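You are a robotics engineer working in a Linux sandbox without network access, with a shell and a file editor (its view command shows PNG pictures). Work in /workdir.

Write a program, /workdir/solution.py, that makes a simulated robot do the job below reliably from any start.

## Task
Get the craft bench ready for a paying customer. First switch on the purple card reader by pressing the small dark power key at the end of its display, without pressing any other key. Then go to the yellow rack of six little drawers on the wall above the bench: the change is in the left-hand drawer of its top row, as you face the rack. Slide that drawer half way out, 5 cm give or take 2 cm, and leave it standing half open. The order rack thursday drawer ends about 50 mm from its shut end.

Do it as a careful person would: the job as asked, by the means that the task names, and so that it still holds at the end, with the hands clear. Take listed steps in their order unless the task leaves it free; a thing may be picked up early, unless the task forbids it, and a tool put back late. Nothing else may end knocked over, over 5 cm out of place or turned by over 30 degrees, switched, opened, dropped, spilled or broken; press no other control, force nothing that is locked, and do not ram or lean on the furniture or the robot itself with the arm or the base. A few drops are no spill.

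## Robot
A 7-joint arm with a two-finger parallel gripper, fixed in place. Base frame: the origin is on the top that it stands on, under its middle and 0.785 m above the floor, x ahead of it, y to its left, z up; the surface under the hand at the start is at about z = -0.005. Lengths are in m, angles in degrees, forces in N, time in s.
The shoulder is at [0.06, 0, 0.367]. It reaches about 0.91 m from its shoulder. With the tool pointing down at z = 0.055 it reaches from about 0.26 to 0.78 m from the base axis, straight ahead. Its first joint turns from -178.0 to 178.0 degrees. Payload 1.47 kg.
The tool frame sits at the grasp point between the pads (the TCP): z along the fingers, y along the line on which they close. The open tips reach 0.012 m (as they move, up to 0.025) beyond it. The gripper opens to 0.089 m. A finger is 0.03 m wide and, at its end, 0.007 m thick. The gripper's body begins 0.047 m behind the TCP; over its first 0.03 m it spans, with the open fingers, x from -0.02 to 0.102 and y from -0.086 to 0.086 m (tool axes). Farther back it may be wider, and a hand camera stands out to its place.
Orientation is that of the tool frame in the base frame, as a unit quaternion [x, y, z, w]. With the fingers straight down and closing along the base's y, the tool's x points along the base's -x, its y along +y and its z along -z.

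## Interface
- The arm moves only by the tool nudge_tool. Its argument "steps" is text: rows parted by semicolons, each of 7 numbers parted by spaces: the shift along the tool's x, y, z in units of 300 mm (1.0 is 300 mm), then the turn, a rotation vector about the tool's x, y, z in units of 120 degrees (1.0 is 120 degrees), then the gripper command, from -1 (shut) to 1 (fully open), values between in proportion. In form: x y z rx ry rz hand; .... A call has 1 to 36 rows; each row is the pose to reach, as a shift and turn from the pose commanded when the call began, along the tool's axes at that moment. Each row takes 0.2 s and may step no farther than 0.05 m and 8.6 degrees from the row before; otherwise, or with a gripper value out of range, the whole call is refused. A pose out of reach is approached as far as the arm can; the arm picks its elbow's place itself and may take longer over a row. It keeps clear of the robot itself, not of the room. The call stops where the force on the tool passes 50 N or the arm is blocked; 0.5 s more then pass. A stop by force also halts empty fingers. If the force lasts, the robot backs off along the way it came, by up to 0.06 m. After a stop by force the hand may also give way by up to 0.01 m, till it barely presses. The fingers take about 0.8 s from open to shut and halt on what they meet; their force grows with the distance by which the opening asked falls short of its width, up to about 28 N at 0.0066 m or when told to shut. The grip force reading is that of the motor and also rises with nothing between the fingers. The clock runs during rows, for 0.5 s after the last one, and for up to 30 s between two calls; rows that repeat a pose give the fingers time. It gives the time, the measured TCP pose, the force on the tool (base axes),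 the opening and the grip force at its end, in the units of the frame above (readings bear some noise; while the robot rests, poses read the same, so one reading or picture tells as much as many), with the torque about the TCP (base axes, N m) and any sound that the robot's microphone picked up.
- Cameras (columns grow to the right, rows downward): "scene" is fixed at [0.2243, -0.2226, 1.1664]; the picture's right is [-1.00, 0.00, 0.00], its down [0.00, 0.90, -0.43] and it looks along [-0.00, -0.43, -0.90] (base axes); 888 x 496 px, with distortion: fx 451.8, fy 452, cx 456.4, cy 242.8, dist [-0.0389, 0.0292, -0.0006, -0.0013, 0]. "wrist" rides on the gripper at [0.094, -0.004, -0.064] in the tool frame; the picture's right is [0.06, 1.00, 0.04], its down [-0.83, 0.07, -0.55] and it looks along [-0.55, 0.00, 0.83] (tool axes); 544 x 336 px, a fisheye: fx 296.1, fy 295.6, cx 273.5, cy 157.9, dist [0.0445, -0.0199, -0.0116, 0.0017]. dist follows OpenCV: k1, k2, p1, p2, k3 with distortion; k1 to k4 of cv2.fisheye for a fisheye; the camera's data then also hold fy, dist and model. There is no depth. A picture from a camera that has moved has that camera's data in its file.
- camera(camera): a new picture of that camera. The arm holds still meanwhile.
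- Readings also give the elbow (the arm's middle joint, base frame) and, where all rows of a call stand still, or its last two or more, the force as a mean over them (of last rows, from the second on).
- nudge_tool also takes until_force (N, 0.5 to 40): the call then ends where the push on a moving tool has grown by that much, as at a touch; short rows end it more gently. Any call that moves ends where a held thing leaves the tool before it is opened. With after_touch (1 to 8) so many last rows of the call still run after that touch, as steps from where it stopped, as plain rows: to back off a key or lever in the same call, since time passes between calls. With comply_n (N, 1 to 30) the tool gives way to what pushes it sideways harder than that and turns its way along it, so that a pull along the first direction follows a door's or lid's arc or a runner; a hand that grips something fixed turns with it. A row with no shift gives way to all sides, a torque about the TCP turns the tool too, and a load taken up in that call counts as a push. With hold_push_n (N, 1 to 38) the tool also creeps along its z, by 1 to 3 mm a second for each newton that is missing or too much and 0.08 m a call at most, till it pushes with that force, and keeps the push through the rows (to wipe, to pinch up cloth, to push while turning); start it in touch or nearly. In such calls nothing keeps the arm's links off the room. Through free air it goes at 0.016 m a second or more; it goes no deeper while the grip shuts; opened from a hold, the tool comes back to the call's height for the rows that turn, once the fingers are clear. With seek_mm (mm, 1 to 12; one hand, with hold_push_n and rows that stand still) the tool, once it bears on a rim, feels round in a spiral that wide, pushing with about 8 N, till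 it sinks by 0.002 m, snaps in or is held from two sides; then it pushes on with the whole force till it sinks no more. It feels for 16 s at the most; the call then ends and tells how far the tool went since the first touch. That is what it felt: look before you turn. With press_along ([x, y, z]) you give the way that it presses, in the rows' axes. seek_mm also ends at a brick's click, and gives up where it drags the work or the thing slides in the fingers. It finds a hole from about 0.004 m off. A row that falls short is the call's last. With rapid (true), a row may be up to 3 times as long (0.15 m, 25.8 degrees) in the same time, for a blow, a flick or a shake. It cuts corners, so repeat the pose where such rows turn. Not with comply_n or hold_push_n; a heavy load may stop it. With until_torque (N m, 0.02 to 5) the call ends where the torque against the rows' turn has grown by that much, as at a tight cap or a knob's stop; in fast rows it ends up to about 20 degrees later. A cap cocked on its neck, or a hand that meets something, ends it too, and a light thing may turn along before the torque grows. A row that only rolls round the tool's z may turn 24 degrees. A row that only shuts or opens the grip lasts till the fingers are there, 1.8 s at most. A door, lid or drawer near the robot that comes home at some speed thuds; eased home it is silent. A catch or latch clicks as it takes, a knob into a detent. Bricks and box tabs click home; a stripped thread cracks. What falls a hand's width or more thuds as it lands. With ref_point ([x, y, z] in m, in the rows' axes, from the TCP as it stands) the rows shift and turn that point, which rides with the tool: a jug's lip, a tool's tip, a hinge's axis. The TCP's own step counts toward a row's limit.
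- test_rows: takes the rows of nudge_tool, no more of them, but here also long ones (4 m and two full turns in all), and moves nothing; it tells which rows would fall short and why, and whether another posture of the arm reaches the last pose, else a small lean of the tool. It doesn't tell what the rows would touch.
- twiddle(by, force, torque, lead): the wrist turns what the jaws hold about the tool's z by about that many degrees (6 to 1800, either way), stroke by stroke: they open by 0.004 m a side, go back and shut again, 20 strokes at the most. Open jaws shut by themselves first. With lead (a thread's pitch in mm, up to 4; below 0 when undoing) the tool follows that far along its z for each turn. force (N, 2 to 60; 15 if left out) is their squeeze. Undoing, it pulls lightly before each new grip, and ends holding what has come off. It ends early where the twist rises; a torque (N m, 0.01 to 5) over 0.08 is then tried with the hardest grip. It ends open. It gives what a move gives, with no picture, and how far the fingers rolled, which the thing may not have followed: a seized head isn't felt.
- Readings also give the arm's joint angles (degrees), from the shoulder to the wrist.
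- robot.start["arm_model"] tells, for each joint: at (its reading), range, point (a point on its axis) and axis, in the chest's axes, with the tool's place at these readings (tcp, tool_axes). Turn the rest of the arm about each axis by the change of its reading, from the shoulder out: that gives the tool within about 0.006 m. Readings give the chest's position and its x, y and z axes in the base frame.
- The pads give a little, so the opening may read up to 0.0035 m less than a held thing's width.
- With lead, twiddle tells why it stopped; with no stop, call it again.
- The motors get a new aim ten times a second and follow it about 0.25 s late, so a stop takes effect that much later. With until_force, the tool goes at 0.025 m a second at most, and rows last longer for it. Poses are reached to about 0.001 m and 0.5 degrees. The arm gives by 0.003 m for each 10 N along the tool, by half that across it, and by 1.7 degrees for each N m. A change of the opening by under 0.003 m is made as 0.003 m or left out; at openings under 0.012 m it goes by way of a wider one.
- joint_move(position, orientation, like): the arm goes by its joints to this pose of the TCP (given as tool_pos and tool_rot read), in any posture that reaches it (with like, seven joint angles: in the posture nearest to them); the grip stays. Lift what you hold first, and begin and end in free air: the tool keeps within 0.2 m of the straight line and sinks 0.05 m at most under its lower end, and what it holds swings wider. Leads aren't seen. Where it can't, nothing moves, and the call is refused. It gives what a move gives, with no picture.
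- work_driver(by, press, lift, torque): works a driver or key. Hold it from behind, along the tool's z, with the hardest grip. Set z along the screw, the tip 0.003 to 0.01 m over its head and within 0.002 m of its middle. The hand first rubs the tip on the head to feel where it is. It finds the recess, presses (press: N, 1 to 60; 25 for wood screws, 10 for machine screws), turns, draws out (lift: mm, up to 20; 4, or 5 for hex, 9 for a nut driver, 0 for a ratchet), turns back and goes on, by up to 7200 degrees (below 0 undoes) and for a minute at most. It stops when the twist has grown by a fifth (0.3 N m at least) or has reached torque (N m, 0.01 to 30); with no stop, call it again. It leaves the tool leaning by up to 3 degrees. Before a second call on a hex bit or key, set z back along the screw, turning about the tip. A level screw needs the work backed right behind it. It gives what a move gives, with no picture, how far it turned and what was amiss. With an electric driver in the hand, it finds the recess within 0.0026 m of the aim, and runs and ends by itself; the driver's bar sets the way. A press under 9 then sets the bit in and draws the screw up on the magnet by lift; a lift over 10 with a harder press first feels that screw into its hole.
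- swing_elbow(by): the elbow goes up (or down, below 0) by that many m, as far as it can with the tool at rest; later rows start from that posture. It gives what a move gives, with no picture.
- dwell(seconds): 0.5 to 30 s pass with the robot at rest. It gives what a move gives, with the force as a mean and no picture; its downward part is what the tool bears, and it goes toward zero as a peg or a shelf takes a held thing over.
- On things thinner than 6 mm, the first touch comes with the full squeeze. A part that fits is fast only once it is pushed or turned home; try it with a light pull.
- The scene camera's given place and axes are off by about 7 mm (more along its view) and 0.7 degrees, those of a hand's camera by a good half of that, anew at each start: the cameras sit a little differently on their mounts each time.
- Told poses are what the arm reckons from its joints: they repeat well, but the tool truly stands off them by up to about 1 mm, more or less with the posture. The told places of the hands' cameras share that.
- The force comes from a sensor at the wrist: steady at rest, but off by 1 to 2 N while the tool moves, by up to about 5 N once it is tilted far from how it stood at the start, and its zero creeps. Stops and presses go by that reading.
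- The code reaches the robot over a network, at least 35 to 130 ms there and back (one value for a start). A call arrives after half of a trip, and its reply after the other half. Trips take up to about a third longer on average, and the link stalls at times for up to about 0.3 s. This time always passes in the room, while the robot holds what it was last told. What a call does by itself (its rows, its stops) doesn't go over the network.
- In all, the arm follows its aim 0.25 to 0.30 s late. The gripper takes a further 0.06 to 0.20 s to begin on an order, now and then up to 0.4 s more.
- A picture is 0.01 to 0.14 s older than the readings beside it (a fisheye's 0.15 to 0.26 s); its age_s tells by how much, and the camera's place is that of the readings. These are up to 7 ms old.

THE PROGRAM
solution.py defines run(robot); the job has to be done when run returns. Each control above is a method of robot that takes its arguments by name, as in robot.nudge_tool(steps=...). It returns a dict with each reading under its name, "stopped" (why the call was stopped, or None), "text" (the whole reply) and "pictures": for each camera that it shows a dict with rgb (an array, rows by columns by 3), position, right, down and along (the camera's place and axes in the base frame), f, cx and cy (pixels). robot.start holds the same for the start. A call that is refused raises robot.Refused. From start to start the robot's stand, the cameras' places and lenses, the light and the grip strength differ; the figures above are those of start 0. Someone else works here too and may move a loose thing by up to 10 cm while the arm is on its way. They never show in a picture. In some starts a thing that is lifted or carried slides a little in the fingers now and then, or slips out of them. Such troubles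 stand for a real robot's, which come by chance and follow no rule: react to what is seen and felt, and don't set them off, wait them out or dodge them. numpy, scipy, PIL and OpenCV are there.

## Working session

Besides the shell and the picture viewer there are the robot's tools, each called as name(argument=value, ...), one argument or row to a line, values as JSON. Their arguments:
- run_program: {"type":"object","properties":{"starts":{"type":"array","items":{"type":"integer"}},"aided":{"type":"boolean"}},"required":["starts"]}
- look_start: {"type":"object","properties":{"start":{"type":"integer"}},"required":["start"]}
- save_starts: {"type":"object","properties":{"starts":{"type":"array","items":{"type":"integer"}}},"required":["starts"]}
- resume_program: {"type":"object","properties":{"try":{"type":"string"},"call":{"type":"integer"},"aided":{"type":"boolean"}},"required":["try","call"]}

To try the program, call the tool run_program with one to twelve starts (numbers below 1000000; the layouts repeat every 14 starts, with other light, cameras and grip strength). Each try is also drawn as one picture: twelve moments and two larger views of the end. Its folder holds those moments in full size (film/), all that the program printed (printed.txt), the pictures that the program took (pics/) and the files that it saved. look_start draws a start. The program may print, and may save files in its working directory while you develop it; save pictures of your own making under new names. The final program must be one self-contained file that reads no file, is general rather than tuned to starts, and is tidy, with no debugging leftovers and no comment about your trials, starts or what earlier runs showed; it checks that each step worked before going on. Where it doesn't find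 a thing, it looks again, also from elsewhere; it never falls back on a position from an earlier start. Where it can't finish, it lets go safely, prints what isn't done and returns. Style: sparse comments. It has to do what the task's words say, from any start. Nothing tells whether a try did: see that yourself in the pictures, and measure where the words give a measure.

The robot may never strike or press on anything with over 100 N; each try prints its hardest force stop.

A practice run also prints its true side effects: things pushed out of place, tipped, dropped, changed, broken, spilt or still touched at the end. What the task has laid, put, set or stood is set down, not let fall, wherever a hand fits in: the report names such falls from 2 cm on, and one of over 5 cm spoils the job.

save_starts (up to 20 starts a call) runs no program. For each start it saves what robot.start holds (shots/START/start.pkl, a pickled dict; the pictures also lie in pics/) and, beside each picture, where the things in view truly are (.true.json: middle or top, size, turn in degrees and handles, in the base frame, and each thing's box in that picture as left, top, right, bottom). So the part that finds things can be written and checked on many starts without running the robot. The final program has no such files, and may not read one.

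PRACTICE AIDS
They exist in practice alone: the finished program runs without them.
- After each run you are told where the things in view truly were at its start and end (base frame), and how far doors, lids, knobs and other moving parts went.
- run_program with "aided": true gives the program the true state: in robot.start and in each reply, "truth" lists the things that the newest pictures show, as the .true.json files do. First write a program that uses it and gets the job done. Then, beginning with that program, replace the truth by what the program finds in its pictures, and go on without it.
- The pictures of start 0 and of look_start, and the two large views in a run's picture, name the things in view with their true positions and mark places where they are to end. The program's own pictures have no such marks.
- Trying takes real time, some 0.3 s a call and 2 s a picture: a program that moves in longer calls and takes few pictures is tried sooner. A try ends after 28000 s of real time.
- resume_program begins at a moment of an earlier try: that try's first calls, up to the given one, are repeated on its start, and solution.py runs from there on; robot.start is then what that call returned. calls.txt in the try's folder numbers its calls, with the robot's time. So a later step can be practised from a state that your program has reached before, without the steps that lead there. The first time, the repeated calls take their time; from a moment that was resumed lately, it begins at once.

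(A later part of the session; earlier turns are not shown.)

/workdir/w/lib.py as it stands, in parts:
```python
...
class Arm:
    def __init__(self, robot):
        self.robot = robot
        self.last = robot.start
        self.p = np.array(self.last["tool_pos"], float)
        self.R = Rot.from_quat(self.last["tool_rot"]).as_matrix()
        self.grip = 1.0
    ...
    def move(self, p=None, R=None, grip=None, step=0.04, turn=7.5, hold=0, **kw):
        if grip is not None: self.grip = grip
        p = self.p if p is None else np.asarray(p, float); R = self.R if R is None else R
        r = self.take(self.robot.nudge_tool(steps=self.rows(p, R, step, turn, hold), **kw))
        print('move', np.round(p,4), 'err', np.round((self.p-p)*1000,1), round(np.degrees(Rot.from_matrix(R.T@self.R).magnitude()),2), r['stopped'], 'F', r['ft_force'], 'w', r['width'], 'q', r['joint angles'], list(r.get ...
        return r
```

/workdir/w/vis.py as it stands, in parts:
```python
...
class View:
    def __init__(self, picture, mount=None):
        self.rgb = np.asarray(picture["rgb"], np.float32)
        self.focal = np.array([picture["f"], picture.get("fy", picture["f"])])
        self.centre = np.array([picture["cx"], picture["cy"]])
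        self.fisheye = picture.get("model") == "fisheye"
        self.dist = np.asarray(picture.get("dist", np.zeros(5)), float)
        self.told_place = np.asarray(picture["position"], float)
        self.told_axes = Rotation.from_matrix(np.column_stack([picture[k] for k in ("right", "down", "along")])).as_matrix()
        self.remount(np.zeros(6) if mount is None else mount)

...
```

View /workdir/w/t.png

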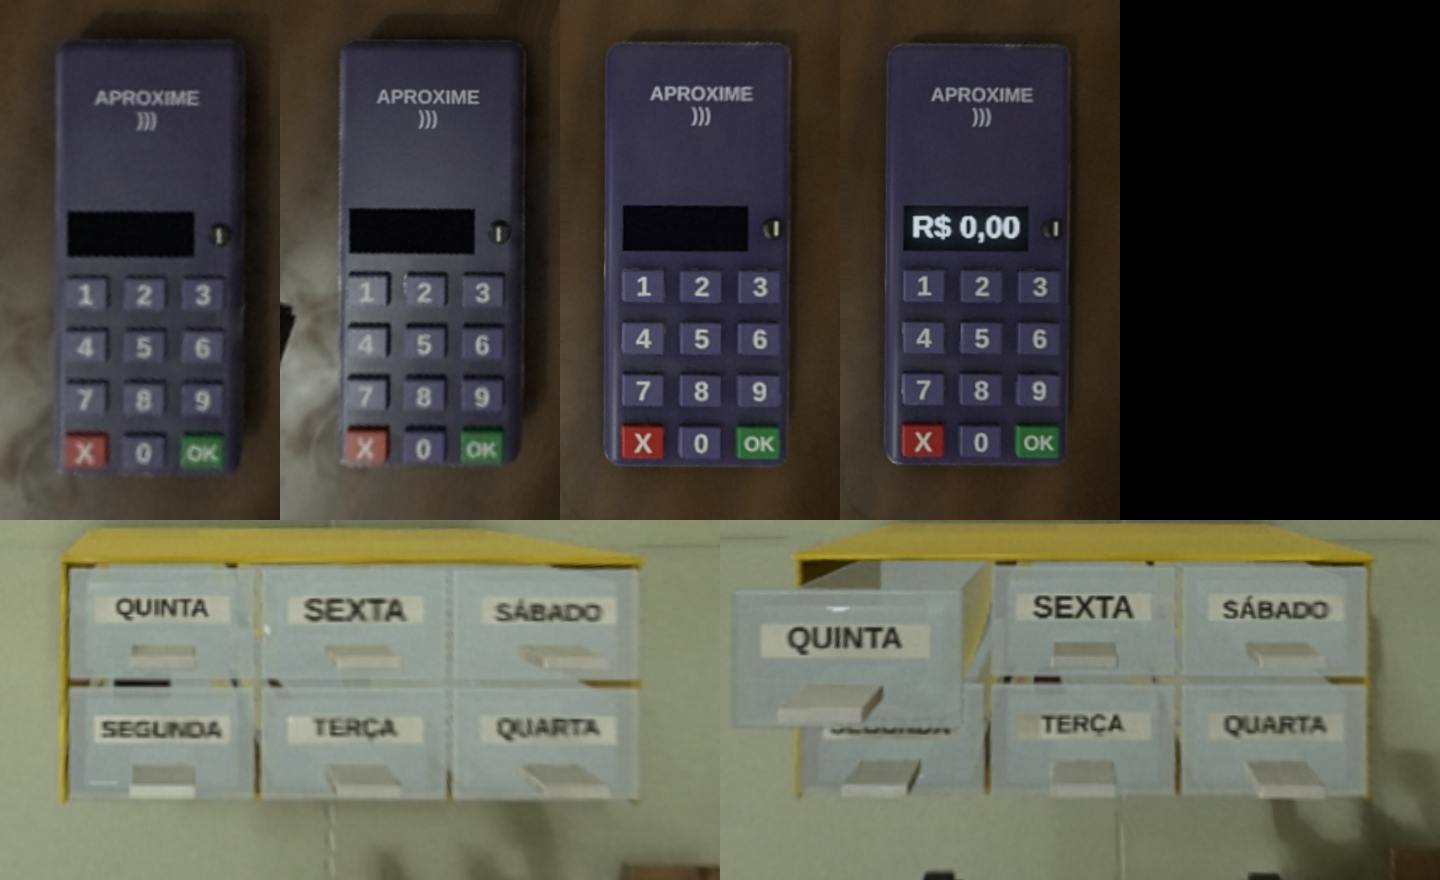

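```bash
cd /workdir; cat > solution.py <<'E'
"""Switch on the card reader, then slide the yellow rack's top left drawer half way out."""

from dataclasses import dataclass, replace

import cv2
import numpy as np
from scipy.optimize import least_squares
from scipy.spatial.transform import Rotation

UP = np.array([0.0, 0.0, 1.0])
SHOULDER = np.array([0.06, 0.0, 0.367])
BENCH_Z = -0.005
TIP_REACH = 0.025
FULL_OPENING = 0.089
HALF_OUT = 0.05

# Nominal designs in metres, rightward and upward from the middle of each thing's face.
READER_SIZE = (0.096, 0.216)
READER_HEIGHT = 0.025
KEYPAD = [(0.03 * col, -0.017 - 0.027 * row) for row in range(4) for col in (-1, 0, 1)]
POWER_KEY = (0.0383, 0.0128)
KEYS = np.array(KEYPAD + [POWER_KEY])
DISPLAY, DISPLAY_SIZE = (-0.0075, 0.013), (0.065, 0.023)

RACK_SIZE = (0.312, 0.136)
LABELS = np.array([(0.1 * col, 0.031 * row) for row in (1, -1) for col in (-1, 0, 1)])
TAB_DROP, TAB_WIDTH = 0.021, 0.033


class Failed(Exception):
    """A step could not be done."""


# ---------------------------------------------------------------- geometry

def unit(vector):
    return np.asarray(vector, float) / np.linalg.norm(vector)


def heading(degrees):
    return np.array([np.cos(np.radians(degrees)), np.sin(np.radians(degrees)), 0.0])


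def bearing(vector):
    return np.degrees(np.arctan2(vector[1], vector[0]))


def tool_axes(towards, raised=0.0):
    """Fingers down with the camera on the side `towards`, then raised that way (degrees)."""
    cos, sin = np.cos(np.radians(raised)), np.sin(np.radians(raised))
    x, z = cos * heading(towards) + sin * UP, sin * heading(towards) - cos * UP
    return np.column_stack([x, np.cross(z, x), z])


def grid(size, res):
    """Rightward and upward offsets of the cells of a centred patch."""
    cols, rows = (int(round(side / res)) for side in size)
    return np.meshgrid((np.arange(cols) - (cols - 1) / 2) * res,
                       ((rows - 1) / 2 - np.arange(rows)) * res)


@dataclass
class Face:
    """A flat face in the base frame; scale is its size over the nominal one."""
    middle: np.ndarray
    right: np.ndarray
    up: np.ndarray
    scale: float = 1.0

    @property
    def normal(self):
        return np.cross(self.right, self.up)

    def at(self, u, v):
        offset = np.multiply.outer(u, self.right) + np.multiply.outer(v, self.up)
        return self.middle + self.scale * offset


class View:
    """A picture with its camera model; mount corrects the told pose, in the camera's axes."""

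    def __init__(self, picture, mount=np.zeros(6)):
        self.rgb = np.asarray(picture["rgb"], np.float32)
        self.blurred = {0.0: self.rgb}
        self.focal = np.array([picture["f"], picture.get("fy", picture["f"])])
        self.centre = np.array([picture["cx"], picture["cy"]])
        self.fisheye = picture.get("model") == "fisheye"
        self.dist = np.asarray(picture.get("dist", np.zeros(5)), float)
        self.told_place = np.asarray(picture["position"], float)
        axes = np.column_stack([picture[name] for name in ("right", "down", "along")])
        self.told_axes = Rotation.from_matrix(axes).as_matrix()
        self.remount(mount)

    def remount(self, mount):
        self.place = self.told_place + self.told_axes @ mount[:3]
        self.axes = self.told_axes @ Rotation.from_rotvec(mount[3:]).as_matrix()

    def project(self, points):
        x, y, z = np.moveaxis((points - self.place) @ self.axes, -1, 0)
        ahead = z > 0.35 * np.hypot(x, y)
        z = np.where(ahead, z, np.inf)
        x, y = x / z, y / z
        r2 = x * x + y * y
        if self.fisheye:
            r = np.sqrt(r2) + 1e-12
            gain = np.arctan(r) / r * np.polyval([*self.dist[3::-1], 1.0], np.arctan(r) ** 2)
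            u, v = x * gain, y * gain
        else:
            k1, k2, p1, p2, k3 = self.dist
            gain = np.polyval([k3, k2, k1, 1.0], r2)
            u = x * gain + 2 * p1 * x * y + p2 * (r2 + 2 * x * x)
            v = y * gain + 2 * p2 * x * y + p1 * (r2 + 2 * y * y)
        return np.where(ahead[..., None], np.stack([u, v], -1) * self.focal + self.centre, -1e4)

    def shows(self, points):
        pixels = self.project(points)
        return bool(np.all((pixels >= 0) & (pixels <= np.array(self.rgb.shape[1::-1]) - 1)))

    def rectify(self, face, size, res):
        """The patch round the face's middle, as it would look head on."""
        footprint = res * self.focal[0] / np.linalg.norm(face.middle - self.place)
        sigma = np.floor(0.7 * footprint) / 2
        if sigma not in self.blurred:
            self.blurred[sigma] = cv2.GaussianBlur(self.rgb, (0, 0), sigma)
        pixels = self.project(face.at(*grid(size, res))).astype(np.float32)
        return cv2.remap(self.blurred[sigma], pixels, None, cv2.INTER_LINEAR,
                         borderMode=cv2.BORDER_REPLICATE)


# ---------------------------------------------------------------- seeing

def tones(rgb):
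    """Log brightness and two log colour ratios: exposure and colour cast only add to them."""
    r, g, b = cv2.split(np.log(cv2.GaussianBlur(rgb, (0, 0), 0.7) + 15))
    return cv2.merge([(r + g + b) / 3 - 4.5, r - g, b - (r + g) / 2])


class Sketch:
    """A rough drawing of a face, from (middle, size, colour) boxes, to match with pictures."""

    def __init__(self, size, res, ground, boxes):
        u, v = grid(size, res / 4)
        image = np.full((*u.shape, 3), ground, np.float32)
        for middle, (width, height), colour in boxes:
            image[(abs(u - middle[0]) < width / 2) & (abs(v - middle[1]) < height / 2)] = colour
        self.size, self.res = np.array(size), res
        self.tones = tones(cv2.resize(image, None, fx=0.25, fy=0.25, interpolation=cv2.INTER_AREA))

    def slide(self, view, face, reach):
        """Likeness and face where the sketch fits best within reach in the face's plane."""
        cells = np.ceil(np.broadcast_to(reach, 2) / self.res)
        patch = tones(view.rectify(face, self.size + 2 * cells * self.res, self.res))
        patch[::2, :, 0] += 0.08  # keeps featureless areas from scoring by chance
        scores = cv2.matchTemplate(patch, self.tones, cv2.TM_CCOEFF_NORMED)
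        _, likeness, _, (col, row) = cv2.minMaxLoc(scores)
        middle = face.at((col - cells[0]) * self.res, (cells[1] - row) * self.res)
        return likeness, replace(face, middle=middle)

    def best(self, view, faces, reach):
        return max((self.slide(view, face, reach) for face in faces), key=lambda hit: hit[0])


def sketch_reader(lit):
    caps = [(80, 72, 110)] * 9 + [(165, 35, 35), (80, 72, 110), (45, 115, 55)]
    boxes = [(key, (0.021, 0.016), colour) for key, colour in zip(KEYPAD, caps)]
    boxes += [(key, (0.005, 0.009), (160, 160, 165)) for key in KEYPAD]
    boxes += [(DISPLAY, DISPLAY_SIZE, (10, 8, 14)), (POWER_KEY, (0.01, 0.01), (45, 45, 45)),
              ((0.0, 0.083), (0.053, 0.007), (115, 110, 130))]
    if lit:
        boxes.append((DISPLAY, (0.055, 0.013), (150, 160, 170)))
    return Sketch(READER_SIZE, 0.004, (58, 50, 80), boxes)


def sketch_rack():
    yellow = (165, 135, 25)
    boxes = [(label, (0.07, 0.015), (165, 163, 150)) for label in LABELS]
    boxes += [(label, (0.052, 0.009), (100, 100, 92)) for label in LABELS]
    boxes += [((side * 0.152, 0.0), (0.004, 0.136), yellow) for side in (-1, 1)]
    boxes.append(((0.0, 0.062), (0.308, 0.014), yellow))
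    return Sketch(RACK_SIZE, 0.004, (150, 155, 152), boxes)


READER_SKETCHES = [sketch_reader(False), sketch_reader(True)]
RACK_SKETCH = sketch_rack()


def lying(middle, yaw, scale=1.0):
    return Face(middle, heading(yaw), heading(yaw + 90), scale)


def upright(middle, yaw, scale=1.0):
    return Face(middle, heading(yaw), UP, scale)


def find_reader(view, near, reach):
    """The reader's top, within reach of a point at about its height, or None."""
    hits = []
    for sketch in READER_SKETCHES:
        _, face = sketch.best(view, [lying(near, yaw) for yaw in range(0, 360, 8)], reach)
        finer = [lying(face.middle, bearing(face.right) + turn, scale)
                 for turn in range(-6, 7, 2) for scale in np.arange(0.85, 1.16, 0.03)]
        hits.append(sketch.best(view, finer, 0.016))
    likeness, face = max(hits, key=lambda hit: hit[0])
    return face if likeness > 0.6 and view.shows(face.middle) else None


def match_rack(view, face):
    """Likeness and face of the rack's front, near a guess of unsure distance and yaw."""
    guesses = [upright(view.place + (face.middle - view.place) * gain,
                       bearing(face.right) + turn, face.scale)
               for turn in range(-8, 9, 2) for gain in np.arange(0.88, 1.13, 0.02)]
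    return RACK_SKETCH.best(view, guesses, 0.04)


def find_rack(view):
    """The rack's front, anywhere in a picture that looks about level, or None."""
    along = view.axes[:, 2]
    hits = []
    for distance in np.geomspace(0.28, 0.9, 20):
        guesses = [upright(view.place + distance * along, bearing(along) - 90 + turn)
                   for turn in range(-50, 51, 10)]
        hits.append(RACK_SKETCH.best(view, guesses, distance * np.array([0.7, 0.55])))
    hits.sort(key=lambda hit: -hit[0])
    likeness, face = max((match_rack(view, face) for _, face in hits[:3]), key=lambda hit: hit[0])
    return face if likeness > 0.65 and has_yellow_top(view, face) else None


def has_yellow_top(view, rack):
    front = np.median(view.rectify(rack, (0.28, 0.1), 0.004), axis=(0, 1))
    edge = view.rectify(replace(rack, middle=rack.at(0.0, 0.062)), (0.2, 0.004), 0.002)
    r, g, b = np.median(edge, axis=(0, 1)) / (front + 1)
    return b < 0.65 * g and 0.5 * r < g < 1.25 * r


def spot(view, face, strokes, size, window, least):
    """Where on the face's plane a printed mark near its middle appears; NaN if there's none."""
    u, v = grid(size, 0.0005)
    ink = strokes(view.rectify(face, size, 0.0005))
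    density = cv2.blur(ink, tuple(int(side / 0.0008) | 1 for side in window),
                       borderType=cv2.BORDER_CONSTANT)
    peak = np.unravel_index(np.argmax(density), density.shape)
    if density[peak] < least:
        return np.full(3, np.nan)
    a, b = u[peak], v[peak]
    for _ in range(4):
        inside = ink * ((abs(u - a) < window[0] / 2) & (abs(v - b) < window[1] / 2))
        weight = np.maximum(inside - 0.25 * inside.max(), 0) + 1e-12
        a, b = np.average(u, weights=weight), np.average(v, weights=weight)
    ends = face.at(a + np.array([-0.5, 0.5]) * window[0], b + np.array([-0.5, 0.5]) * window[1])
    return face.at(a, b) if view.shows(ends) else np.full(3, np.nan)


def light_strokes(patch):
    return cv2.morphologyEx(np.log(patch.min(axis=2) + 40), cv2.MORPH_TOPHAT, np.ones((13, 13)))


def dark_strokes(patch):
    return cv2.morphologyEx(np.log(patch.max(axis=2) + 40), cv2.MORPH_BLACKHAT, np.ones((1, 15)))


def spot_keys(view, reader):
    return np.array([spot(view, replace(reader, middle=key), light_strokes,
                          (0.019, 0.017), (0.014, 0.013), 0.03) for key in reader.at(*KEYS.T)])


def spot_labels(view, rack, labels):
    return np.array([spot(view, replace(rack, middle=label), dark_strokes,
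                          (0.084, 0.034), (0.07, 0.015), 0.03) for label in labels])


def fit_reader(keys):
    """The reader's top from where its keys are, or None if too few agree with the layout."""
    design, seen = KEYS @ [1, 1j], keys[:, :2] @ [1, 1j]
    good = np.isfinite(seen)
    while good.sum() >= 8:
        gain, shift = np.polyfit(design[good], seen[good], 1)
        misses = np.where(good, abs(gain * design + shift - seen), 0)
        if misses.max() < 0.002:
            middle = np.array([shift.real, shift.imag, np.median(keys[good, 2])])
            return lying(middle, np.degrees(np.angle(gain)), abs(gain))
        good[np.argmax(misses)] = False
    return None


def fit_rack(labels):
    """The plane of the shut drawers' fronts, from the rearmost labels that line up, or None."""
    seen = np.isfinite(labels[:, 0])
    design, labels = LABELS[seen], labels[seen]
    shut = np.zeros(len(labels), bool)
    for left, right in np.argwhere(design[:, None, 0] < design[None, :, 0]):
        out = (labels - labels[left]) @ unit(np.cross(labels[right] - labels[left], UP))
        if out.min() > -0.004 and np.sum(out < 0.004) > shut.sum():
            shut = out < 0.004
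    if len(labels) < 4 or shut.sum() < 2:
        return None
    across = np.polyfit(design[shut, 0], labels[shut, :2], 1)[0]
    rack = upright(np.zeros(3), bearing(across), np.linalg.norm(across))
    rack.middle = np.mean((labels - rack.at(*design.T))[shut], axis=0)
    return rack if 0.8 < rack.scale < 1.25 else None


def triangulate(views, spots, refit_mount=False):
    """Marks in space from their spots in each view (NaN if unsure), and the camera's mount."""
    spots = np.array(spots)
    seen = np.isfinite(spots[..., 0])
    pixels = [view.project(np.nan_to_num(row)) for view, row in zip(views, spots)]
    guess = np.nansum(spots, axis=0) / np.maximum(seen.sum(axis=0), 1)[:, None]
    spread = np.r_[[0.008] * 3, [0.012] * 3, np.full(guess.size, 0.2)]

    def unpack(x):
        return (x * spread)[:6], guess + (x * spread)[6:].reshape(-1, 3)

    def misses(x):
        mount, marks = unpack(x)
        if refit_mount:
            for view in views:
                view.remount(mount)
        return (np.array([view.project(marks) for view in views]) - pixels) * seen[..., None]

    x = least_squares(lambda x: np.r_[misses(x).ravel(), x], np.zeros(len(spread)),
                      loss="soft_l1", f_scale=0.7, x_scale="jac", max_nfev=60).x
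    mount, marks = unpack(x)
    agreeing = np.sum(seen & (np.linalg.norm(misses(x), axis=2) < 2.5), axis=0)
    marks[agreeing < max(2, len(views) - 1)] = np.nan
    return marks, mount


def is_lit(view, reader):
    display = view.rectify(replace(reader, middle=reader.at(*DISPLAY)), (0.056, 0.016), 0.001)
    dark, bright = np.percentile(display.mean(axis=2), [15, 88])
    return bright - dark > 45


def rough_opening(views, rack):
    """How far out the top left label has to be for all the views to show lettering there."""
    def lettering(out):
        label = replace(rack, middle=rack.at(*LABELS[0]) + out * rack.normal)
        return min(dark_strokes(view.rectify(label, (0.044, 0.01), 0.0005)).mean()
                   for view in views)
    return max(np.arange(-0.008, 0.105, 0.004), key=lettering)


# ---------------------------------------------------------------- moving

class Arm:
    def __init__(self, robot):
        self.robot = robot
        self.opening = FULL_OPENING
        self.mount = np.zeros(6)
        self.at_work = False
        self.note(robot.start)

    def note(self, reply):
        self.place = np.array(reply["tool_pos"], float)
        self.axes = Rotation.from_quat(reply["tool_rot"]).as_matrix()
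        self.force = np.array(reply["ft_force"], float)
        self.width = reply["width"]
        return reply

    def look(self, camera="wrist"):
        picture = self.robot.camera(camera=camera)["pictures"][camera]
        return View(picture, self.mount) if camera == "wrist" else View(picture)

    def nudge(self, shift=np.zeros(3), turn=np.zeros(3), step=0.035, rest=0, **options):
        """A straight move: shift in base axes, turn in degrees about the tool's axes."""
        count = int(np.ceil(max(np.linalg.norm(shift) / step, np.linalg.norm(turn) / 7.5, 1)))
        count = min(count, 36 - rest)
        goal = np.r_[self.axes.T @ shift / 0.3, turn / 120]
        hand = 2 * self.opening / FULL_OPENING - 1
        rows = [np.r_[goal * min(row / count, 1), hand] for row in range(1, count + rest + 1)]
        steps = "; ".join(" ".join(f"{value:.5f}" for value in row) for row in rows)
        return self.note(self.robot.nudge_tool(steps=steps, **options))

    def turn_to(self, axes):
        return Rotation.from_matrix(self.axes.T @ axes).as_rotvec(degrees=True)

    def is_at(self, place, axes, within):
        return (np.linalg.norm(place - self.place) < within
                and np.linalg.norm(self.turn_to(axes)) < 1 + 200 * within)

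    def move(self, place, axes, within=0.02, step=0.035):
        """Go to a pose through free air; tells whether it was reached."""
        for _ in range(3):
            before = self.force
            reply = self.nudge(place - self.place, self.turn_to(axes), step, rest=2)
            if self.is_at(place, axes, within):
                return True
            if "force" in str(reply["stopped"]) or np.linalg.norm(self.force - before) > 12:
                raise Failed("something is in the arm's way")
        return False

    def reach(self, place, axes, within=0.02, step=0.035):
        if not self.move(place, axes, within, step):
            raise Failed("the arm can't get to where it has to")

    def stand_off(self, towards, radius, height, raised):
        """Go to a pose near the robot, above what stands on the bench, facing outward."""
        place = SHOULDER * [1, 1, 0] + radius * heading(towards) + height * UP
        axes = tool_axes(towards, raised)
        if not self.move(place, axes):
            self.note(self.robot.joint_move(
                position=place.tolist(), orientation=Rotation.from_matrix(axes).as_quat().tolist()))

    def grip(self, opening, **options):
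        self.opening = opening
        self.nudge(rest=4, **options)

    def back_off(self, by):
        self.nudge(-by * self.axes[:, 2], step=0.015, rest=1)
        self.at_work = False

    def let_go(self):
        if self.opening == 0 and self.width > 0.003:
            self.grip(min(self.width + 0.022, FULL_OPENING))
        self.back_off(0.06)


# ---------------------------------------------------------------- the card reader

def search_reader(arm):
    """Look for the reader all over the bench, from more places if need be."""
    start = bearing(arm.place - SHOULDER)
    for turn in (None, 0, 35, 70, 20, -30):
        if turn is not None:
            arm.stand_off(start + turn, 0.4, 0.5, 40)
        for camera in ("scene", "wrist"):
            view = arm.look(camera)
            along = view.axes[:, 2]
            drop = view.place[2] - BENCH_Z - READER_HEIGHT
            reader = find_reader(view, view.place - along * drop / along[2], min(0.6, 1.2 * drop))
            if reader is not None:
                return reader
    raise Failed("the card reader was not found")


def sight_reader(arm, reader):
    """A new wrist picture and the reader as it lies in it, or None for the reader."""
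    view = arm.look()
    reader = find_reader(view, reader.middle, 0.13)
    for _ in range(2):
        if reader is not None:
            reader = fit_reader(spot_keys(view, reader))
    return view, reader


def pressing_side(reader):
    """Where the camera goes so that the fingers' broad side lies along the display."""
    outward = bearing(reader.middle - SHOULDER)
    turn = (bearing(-reader.right) - outward + 180) % 360 - 180
    return outward, turn if abs(turn) < 150 else turn - np.sign(turn) * 180


def survey_reader(arm, reader):
    """Measure the reader, and the wrist camera's mount, from several sides."""
    outward, turn = pressing_side(reader)
    swing = np.copysign(max(abs(turn), 70), turn)
    views, spots = [], []
    for share, raised, height in ((0, 0, 0.2), (0, 22, 0.14), (0.5, 0, 0.13), (1, 0, 0.13)):
        towards = outward + share * swing
        aim = reader.at(0.0, -0.02) - 0.25 * np.sin(np.radians(raised)) * heading(towards)
        arm.move(aim + height * UP, tool_axes(towards, raised))
        view, reader = sight_reader(arm, reader)
        if reader is None:
            return None
        views.append(view)
        spots.append(spot_keys(view, reader))
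    keys, mount = triangulate(views, spots, refit_mount=True)
    reader = fit_reader(keys)
    if reader is None or np.linalg.norm(mount[:3]) > 0.02 or np.linalg.norm(mount[3:]) > 0.04:
        return None
    arm.mount = mount
    return reader


def locate_reader(arm):
    for _ in range(4):
        if arm.place[2] < 0.3:
            arm.stand_off(bearing(arm.place - SHOULDER), 0.38, 0.33, 0)
        reader = search_reader(arm)
        arm.stand_off(bearing(reader.middle - SHOULDER), 0.42, 0.33, 0)
        reader = survey_reader(arm, reader)
        if reader is not None:
            return reader
    raise Failed("the card reader could not be measured")


def press(arm, key, limit):
    """Ease the shut fingertips down until the key clicks or pushes back with the limit."""
    arm.at_work = True
    free = arm.force[2]
    touch = key[2] + TIP_REACH
    arm.nudge((touch + 0.006 - arm.place[2]) * UP, step=0.003, until_force=3)
    for _ in range(20):
        room = arm.place[2] - (touch - 0.009)
        if room <= 0 or arm.force[2] - free > limit:
            break
        reply = arm.nudge(-(room + 0.002) * UP, step=0.0005, until_force=3)
        if "click" in str(reply.get("heard")):
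            break
    arm.back_off(0.03)


def switch_on(arm):
    arm.opening = 0.0
    limits = [10, 22, 36]
    reader = None
    for _ in range(9):
        if reader is None:
            reader = locate_reader(arm)
        arm.reach(reader.at(*POWER_KEY) + 0.12 * UP, tool_axes(sum(pressing_side(reader))))
        expected = reader.at(*POWER_KEY)
        view, reader = sight_reader(arm, reader)
        if reader is None or np.linalg.norm(reader.at(*POWER_KEY) - expected) > 0.01:
            continue
        if is_lit(view, reader):
            return reader
        if not limits:
            break

        key = reader.at(*POWER_KEY)
        aim = key + 0.001 * reader.up - 0.002 * reader.right
        axes = tool_axes(sum(pressing_side(reader)))
        arm.reach(aim + (TIP_REACH + 0.025) * UP, axes, within=0.0015, step=0.02)
        _, reader = sight_reader(arm, reader)
        if reader is None or np.linalg.norm(reader.at(*POWER_KEY) - key) > 0.003:
            arm.back_off(0.08)
        else:
            press(arm, key, limits.pop(0))
    raise Failed("the card reader's display did not light up")


# ---------------------------------------------------------------- the drawer

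def search_rack(arm, towards):
    for turn, height in ((0, 0.55), (-25, 0.62), (-55, 0.55), (-10, 0.48), (30, 0.55), (65, 0.55)):
        arm.stand_off(towards + turn, 0.5, height, 90)
        rack = find_rack(arm.look())
        if rack is not None:
            yield rack


def survey_drawer(arm, rack, lift):
    """The rack's front and the top left drawer's label, from three pictures; or None."""
    axes = tool_axes(bearing(-rack.normal), 90)
    front = rack.at(*LABELS[0]) + 0.21 * rack.normal + lift * UP
    views = []
    for side in (0.12, 0.04, -0.05):
        arm.move(front + side * rack.right, axes)
        views.append(arm.look())

    hits = [match_rack(view, rack) for view in views]
    if min(likeness for likeness, _ in hits) < 0.45:
        return None
    spots = np.array([spot_labels(view, face, face.at(*LABELS.T))
                      for view, (_, face) in zip(views, hits)])
    spots[:, 0] = np.nan
    rack = fit_rack(triangulate(views, spots)[0])
    if rack is None:
        return None

    labels = rack.at(*LABELS.T)
    out = rough_opening(views, rack)
    labels[0] += out * rack.normal
    spots = np.array([spot_labels(view, rack, labels) for view in views])
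    if out > 0.02:
        spots[:, 3] = np.nan  # the open drawer hides the label below it
    labels = triangulate(views, spots)[0]
    rack = fit_rack(labels)
    if rack is None or not np.isfinite(labels[0, 0]):
        return None
    astray = np.linalg.norm(np.cross(labels[0] - rack.at(*LABELS[0]), rack.normal))
    return (rack, labels[0]) if astray < 0.008 else None


def measure_drawer(arm, candidates):
    for rack in candidates:
        for lift in (0.01, 0.04, -0.01):
            found = survey_drawer(arm, rack, lift)
            if found is not None:
                return found
    raise Failed("the yellow rack's top left drawer could not be made out")


def slide_drawer(arm, rack, label, by):
    """Take the tab by its sides, slide the drawer outward by that much and let go."""
    axes = tool_axes(bearing(-rack.normal), 90)
    hold = label - TAB_DROP * rack.scale * UP + (TIP_REACH + 0.003) * rack.normal
    arm.opening = TAB_WIDTH * rack.scale + 0.022
    arm.reach(hold + 0.035 * rack.normal, axes, within=0.002, step=0.025)

    arm.at_work = True
    free = arm.force
    for _ in range(3):
        reply = arm.nudge(hold - arm.place, step=0.002, until_force=4)
        if (arm.force - free) @ rack.normal > 2.5:
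            arm.nudge(0.006 * rack.normal)
            break
        if not reply["stopped"]:
            break
    if (arm.place - hold) @ rack.normal < 0.011:
        arm.grip(0.0, comply_n=3)
        if abs(arm.width - TAB_WIDTH * rack.scale) < 0.01:
            arm.nudge(by * rack.normal, step=0.003, rest=1, comply_n=8)
    arm.let_go()


def open_drawer(arm, towards):
    arm.stand_off(towards, 0.45, 0.3, 0)
    rack, label = measure_drawer(arm, search_rack(arm, towards))
    for tolerance in (0.008, 0.008, 0.008, 0.012, None):
        missing = HALF_OUT - (label - rack.middle) @ rack.normal
        if abs(missing) < (tolerance or 0.017):
            return HALF_OUT - missing
        if tolerance:
            slide_drawer(arm, rack, label, missing)
            rack, label = measure_drawer(arm, [rack])
    raise Failed(f"the drawer stays {1000 * (HALF_OUT - missing):.0f} mm out")


def run(robot):
    arm = Arm(robot)
    to_do = ["switching on the card reader", "opening the drawer half way"]
    try:
        reader = switch_on(arm)
        to_do.pop(0)
        out = open_drawer(arm, bearing(reader.middle - SHOULDER))
        print(f"Done: the card reader is on and the drawer stands {1000 * out:.0f} mm out.")
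    except (Failed, robot.Refused) as trouble:
        print(f"Not done: {' and '.join(to_do)} ({trouble}).")
        if arm.at_work:
            arm.let_go()
E
cat > w/t2.py <<'E'
import sys; sys.path.insert(0,'.')
import solution as S, numpy as np, pickle, json, time
keys={}
for s in range(60):
    for t in json.load(open(f'shots/{s}/pics/000_scene.true.json'))['things']:
        if 'power' in t['name']: keys[s%14]=np.array(t['handles'][0])
log=[]
ob=S.Sketch.best
def best(self,*a):
    r=ob(self,*a); log.append(round(r[0],2)); return r
S.Sketch.best=best
for s in range(int(sys.argv[1]),int(sys.argv[2])):
    d=pickle.load(open(f'shots/{s}/start.pkl','rb'))
    o=[]
    for c in ('scene','wrist'):
        v=S.View(d['pictures'][c]); log.clear(); t0=time.time()
        along=v.axes[:,2]; drop=v.place[2]-0.02
        f=S.find_reader(v,v.place-along*drop/along[2],0.6)
        e=None if f is None or s%14 not in keys else np.round((f.at(*S.POWER_KEY)-keys[s%14])[:2]*1000)
        o.append(f'{c} {log} {e} {f and round(f.scale,2)} {time.time()-t0:.1f}s')
    print(s,' | '.join(o),flush=True)
E
(python3 w/t2.py 0 30 > w/a.txt & python3 w/t2.py 30 60 > w/b.txt; wait); cat w/a.txt w/b.txt
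```

```text
0 scene [0.89, 0.92, 0.38, 0.39] [5. 0.] 0.97 5.7s | wrist [0.84, 0.89, 0.4, 0.41] [-13.  -1.] 0.97 4.9s
1 scene [0.89, 0.89, 0.41, 0.42] [-5.  7.] 1.0 4.7s | wrist [0.9, 0.91, 0.36, 0.37] [-5. -4.] 0.97 5.4s
2 scene [0.89, 0.92, 0.43, 0.43] [ 7. -7.] 1.0 4.8s | wrist [0.91, 0.92, 0.37, 0.38] [-6. -3.] 0.97 5.3s
3 scene [0.93, 0.93, 0.41, 0.42] [-5. -5.] 1.0 4.7s | wrist [0.9, 0.92, 0.41, 0.41] [-5.  3.] 0.97 5.1s
4 scene [0.87, 0.91, 0.36, 0.39] [-4.  3.] 1.0 4.8s | wrist [0.81, 0.92, 0.41, 0.43] [-2.  5.] 0.97 4.3s
5 scene [0.92, 0.92, 0.36, 0.36] [-1.  4.] 1.0 4.9s | wrist [0.92, 0.93, 0.42, 0.43] [ 1. -3.] 0.97 4.9s
6 scene [0.93, 0.93, 0.34, 0.37] [13.  3.] 1.0 5.0s | wrist [0.88, 0.89, 0.4, 0.41] [-2. -2.] 0.97 5.2s
7 scene [0.89, 0.9, 0.35, 0.35] [-6.  8.] 0.97 4.6s | wrist [0.88, 0.9, 0.35, 0.36] [-3.  9.] 0.97 4.2s
8 scene [0.87, 0.88, 0.4, 0.42] [-5. 16.] 1.0 4.1s | wrist [0.87, 0.89, 0.4, 0.41] [-6.  0.] 1.0 5.1s
9 scene [0.89, 0.92, 0.35, 0.35] [ 17. -11.] 1.0 4.7s | wrist [0.87, 0.9, 0.37, 0.37] [-8.  3.] 0.97 3.7s
10 scene [0.91, 0.93, 0.36, 0.36] [13. -4.] 1.0 4.4s | wrist [0.88, 0.91, 0.39, 0.4] [-5.  3.] 0.97 5.3s
11 scene [0.85, 0.86, 0.34, 0.37] [-3.  2.] 1.0 4.9s | wrist [0.74, 0.75, 0.31, 0.33] [-12.   2.] 0.97 5.4s
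12 scene [0.86, 0.88, 0.34, 0.35] [ 4. 10.] 1.0 4.8s | wrist [0.86, 0.91, 0.33, 0.33] [-5.  1.] 0.97 4.8s
13 scene [0.91, 0.92, 0.35, 0.36] [  1. -16.] 1.0 4.6s | wrist [0.92, 0.92, 0.39, 0.41] [-4.  2.] 1.0 5.1s
14 scene [0.91, 0.92, 0.35, 0.35] [16. 16.] 1.0 4.8s | wrist [0.89, 0.9, 0.39, 0.4] [-3. -7.] 1.0 4.6s
15 scene [0.89, 0.89, 0.4, 0.41] [-10.  -7.] 1.0 4.8s | wrist [0.9, 0.91, 0.39, 0.41] [-4. -5.] 0.97 5.2s
16 scene [0.91, 0.92, 0.34, 0.34] [-3. 11.] 1.0 4.5s | wrist [0.92, 0.92, 0.39, 0.4] [-1. -2.] 1.0 6.0s
17 scene [0.92, 0.92, 0.43, 0.44] [-6. -3.] 1.0 4.9s | wrist [0.88, 0.89, 0.39, 0.39] [-4.  5.] 0.97 5.1s
18 scene [0.84, 0.9, 0.38, 0.42] [ 2. 12.] 1.0 4.9s | wrist [0.83, 0.89, 0.36, 0.37] [2. 5.] 0.97 5.0s
19 scene [0.93, 0.93, 0.36, 0.38] [12.  7.] 1.0 4.8s | wrist [0.9, 0.91, 0.35, 0.35] [-11.  -8.] 1.0 5.3s
20 scene [0.91, 0.92, 0.42, 0.43] [-18.  -5.] 1.0 5.0s | wrist [0.82, 0.83, 0.4, 0.4] [-5.  7.] 0.97 6.0s
21 scene [0.88, 0.92, 0.41, 0.42] [ 8. -2.] 1.0 5.2s | wrist [0.91, 0.91, 0.38, 0.4] [9. 3.] 1.0 5.6s
22 scene [0.9, 0.9, 0.36, 0.37] [-5.  0.] 1.0 4.9s | wrist [0.87, 0.9, 0.36, 0.37] [-7.  3.] 0.97 5.4s
23 scene [0.88, 0.91, 0.33, 0.34] [-0.  7.] 1.0 5.1s | wrist [0.83, 0.89, 0.36, 0.38] [-15.  -7.] 0.97 5.0s
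24 scene [0.92, 0.93, 0.35, 0.35] [-8.  7.] 1.0 5.2s | wrist [0.87, 0.92, 0.36, 0.38] [-11.  14.] 0.97 5.6s
25 scene [0.86, 0.9, 0.33, 0.36] [ 7. -6.] 1.0 5.0s | wrist [0.87, 0.9, 0.37, 0.38] [-5.  4.] 0.97 5.6s
26 scene [0.87, 0.89, 0.43, 0.44] [-4. -2.] 1.0 4.8s | wrist [0.86, 0.9, 0.39, 0.4] [-6.  1.] 0.97 4.9s
27 scene [0.93, 0.93, 0.39, 0.39] [13. 15.] 1.0 5.1s | wrist [0.93, 0.93, 0.32, 0.35] [-7. -8.] 1.0 5.6s
28 scene [0.91, 0.91, 0.33, 0.35] [-10. -13.] 1.0 5.0s | wrist [0.91, 0.91, 0.38, 0.4] [ 1. -5.] 0.97 5.3s
29 scene [0.91, 0.91, 0.38, 0.39] [ -3. -11.] 1.0 4.0s | wrist [0.87, 0.9, 0.37, 0.38] [-11.  -7.] 0.97 5.1s
30 scene [0.91, 0.91, 0.35, 0.36] [-3.  7.] 1.0 5.7s | wrist [0.88, 0.9, 0.33, 0.35] [-8.  2.] 0.97 5.5s
31 scene [0.93, 0.93, 0.33, 0.36] [ 7. -4.] 1.0 5.0s | wrist [0.86, 0.88, 0.36, 0.4] [-6.  2.] 0.97 6.0s
32 scene [0.86, 0.91, 0.4, 0.42] [-4. 18.] 1.0 5.0s | wrist [0.87, 0.93, 0.41, 0.42] [-3. -3.] 1.0 5.3s
33 scene [0.92, 0.92, 0.36, 0.36] [18.  1.] 1.0 4.8s | wrist [0.86, 0.88, 0.38, 0.39] [ -8. -16.] 0.97 5.3s
34 scene [0.9, 0.92, 0.36, 0.38] [ -6. -11.] 1.0 5.2s | wrist [0.9, 0.91, 0.4, 0.4] [1. 5.] 0.97 4.3s
35 scene [0.88, 0.91, 0.33, 0.33] [ 3. -5.] 1.0 4.9s | wrist [0.89, 0.9, 0.37, 0.39] [ 3. -1.] 1.0 5.4s
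36 scene [0.88, 0.9, 0.35, 0.37] [13. -1.] 1.0 5.9s | wrist [0.88, 0.91, 0.35, 0.36] [-13.  -2.] 1.0 4.8s
37 scene [0.84, 0.9, 0.33, 0.34] [-6. 20.] 0.97 4.9s | wrist [0.88, 0.91, 0.33, 0.34] [-3. -1.] 1.0 4.1s
38 scene [0.92, 0.92, 0.38, 0.39] [ 14. -10.] 0.97 4.7s | wrist [0.88, 0.92, 0.39, 0.39] [-9.  0.] 0.97 5.5s
39 scene [0.87, 0.9, 0.35, 0.36] [10. -8.] 1.0 3.5s | wrist [0.87, 0.9, 0.33, 0.34] [-8. -1.] 0.97 4.8s
40 scene [0.85, 0.87, 0.33, 0.35] [ 1. -6.] 1.0 4.7s | wrist [0.84, 0.9, 0.31, 0.31] [-3.  1.] 0.97 5.0s
41 scene [0.92, 0.92, 0.37, 0.38] [0. 9.] 1.0 5.0s | wrist [0.9, 0.91, 0.34, 0.35] [-3.  4.] 1.0 4.6s
42 scene [0.92, 0.92, 0.45, 0.46] [4. 5.] 1.0 5.2s | wrist [0.91, 0.92, 0.41, 0.43] [-2.  1.] 0.97 5.7s
43 scene [0.89, 0.89, 0.34, 0.37] [ 6. 11.] 1.0 5.2s | wrist [0.91, 0.91, 0.34, 0.36] [-8. -8.] 1.0 5.1s
44 scene [0.9, 0.91, 0.39, 0.4] [ 12. -20.] 1.0 4.7s | wrist [0.87, 0.88, 0.38, 0.39] [ 3. -2.] 0.97 5.1s
45 scene [0.94, 0.94, 0.38, 0.39] [-3.  7.] 1.0 5.1s | wrist [0.91, 0.92, 0.33, 0.35] [ 3. -3.] 0.97 5.9s
46 scene [0.85, 0.91, 0.37, 0.39] [ 0. 10.] 1.0 5.4s | wrist [0.83, 0.9, 0.38, 0.39] [-9. -1.] 0.97 5.4s
47 scene [0.9, 0.92, 0.35, 0.36] [-9. -6.] 1.0 5.2s | wrist [0.93, 0.93, 0.33, 0.37] [-7. -2.] 1.0 5.4s
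48 scene [0.9, 0.92, 0.35, 0.39] [-3. -5.] 0.97 3.9s | wrist [0.89, 0.91, 0.41, 0.43] [ 2. 10.] 0.97 4.6s
49 scene [0.88, 0.91, 0.34, 0.34] [10. -6.] 1.0 5.0s | wrist [0.86, 0.9, 0.37, 0.37] [-1.  5.] 0.97 5.4s
50 scene [0.89, 0.91, 0.37, 0.39] [ 4. -4.] 1.0 4.9s | wrist [0.89, 0.9, 0.4, 0.41] [5. 1.] 1.0 5.6s
51 scene [0.89, 0.92, 0.33, 0.35] [ 8. -2.] 1.0 5.1s | wrist [0.88, 0.92, 0.37, 0.38] [-6.  2.] 0.97 5.5s
52 scene [0.9, 0.9, 0.32, 0.32] [-5.  4.] 1.0 5.1s | wrist [0.87, 0.9, 0.37, 0.38] [-3.  5.] 0.97 5.3s
53 scene [0.88, 0.88, 0.4, 0.42] [  7. -14.] 0.97 4.7s | wrist [0.84, 0.87, 0.36, 0.37] [-2.  0.] 0.97 5.6s
54 scene [0.88, 0.89, 0.4, 0.4] [-11.   4.] 0.97 5.3s | wrist [0.85, 0.89, 0.4, 0.4] [-10.   1.] 0.97 5.7s
55 scene [0.91, 0.91, 0.39, 0.4] [-10.   4.] 1.0 5.1s | wrist [0.89, 0.91, 0.35, 0.37] [-1.  1.] 0.97 5.0s
56 scene [0.93, 0.93, 0.37, 0.37] [ -4. -10.] 1.0 4.9s | wrist [0.89, 0.93, 0.41, 0.41] [-4.  7.] 0.97 5.6s
57 scene [0.92, 0.92, 0.32, 0.34] [ 5. -4.] 1.0 4.8s | wrist [0.9, 0.91, 0.32, 0.37] [-15.   2.] 0.97 5.6s
58 scene [0.89, 0.91, 0.36, 0.37] [14.  5.] 1.0 4.5s | wrist [0.9, 0.91, 0.4, 0.41] [-1. -9.] 1.0 4.6s
59 scene [0.93, 0.94, 0.36, 0.39] [-2.  5.] 1.0 5.3s | wrist [0.91, 0.93, 0.37, 0.38] [-2.  0.] 0.97 4.6s
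```

```bash
cd /workdir; head -5 solution.py; wc -l solution.py; cp solution.py w/main.py; cat > w/dbg.py <<'E'


# ---- temporary logging
import time as _t
np.set_printoptions(precision=4, suppress=True, linewidth=200)
def _f(f):
    return None if f is None else f"mid {f.middle} yaw {bearing(f.right):.2f} s {f.scale:.3f}"
def _wrap(name, fmt):
    fn = globals()[name]
    def w(*a, **k):
        t0 = _t.process_time(); r = fn(*a, **k)
        print(name, fmt(r, *a), f"[{_t.process_time()-t0:.1f}s]")
        return r
    globals()[name] = w
_sc = []
_ob = Sketch.best
def _best(self, *a):
    r = _ob(self, *a); _sc.append(round(r[0], 2)); return r
Sketch.best = _best
_wrap('find_reader', lambda r, *a: f"{_f(r)} {_sc[-4:]}")
_wrap('find_rack', lambda r, *a: f"{_f(r)} {_sc[-3:]}")
_wrap('sight_reader', lambda r, *a: f"{_f(r[1])} key {r[1] and r[1].at(*POWER_KEY)}")
_wrap('survey_reader', lambda r, arm, *a: f"{_f(r)} key {r and r.at(*POWER_KEY)} mount {arm.mount}")
_wrap('triangulate', lambda r, v, s, *a: f"ok {np.isfinite(r[0][:,0]).sum()} seen {np.isfinite(np.array(s)[...,0]).sum(1)}")
_wrap('is_lit', lambda r, *a: r)
_wrap('rough_opening', lambda r, *a: r)
_wrap('survey_drawer', lambda r, *a: r and f"{_f(r[0])} label {r[1]} out {(r[1]-r[0].middle)@r[0].normal:.4f} n {r[0].normal} {_sc[-3:]}")
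_on = Arm.note
def _note(self, r):
    print('   t', r['t'], r['tool_pos'], 'F', r['ft_force'], 'w', r['width'], 'q', [round(x) for x in r['joint angles']], r['stopped'], r.get('heard'), [l for l in r['text'].split('\n') if 'reach' in l])
    return _on(self, r)
Arm.note = _note
E
cat w/main.py w/dbg.py > solution.py
```

```text
"""Switch on the card reader, then slide the yellow rack's top left drawer half way out."""

from dataclasses import dataclass, replace

import cv2
631 solution.py
```

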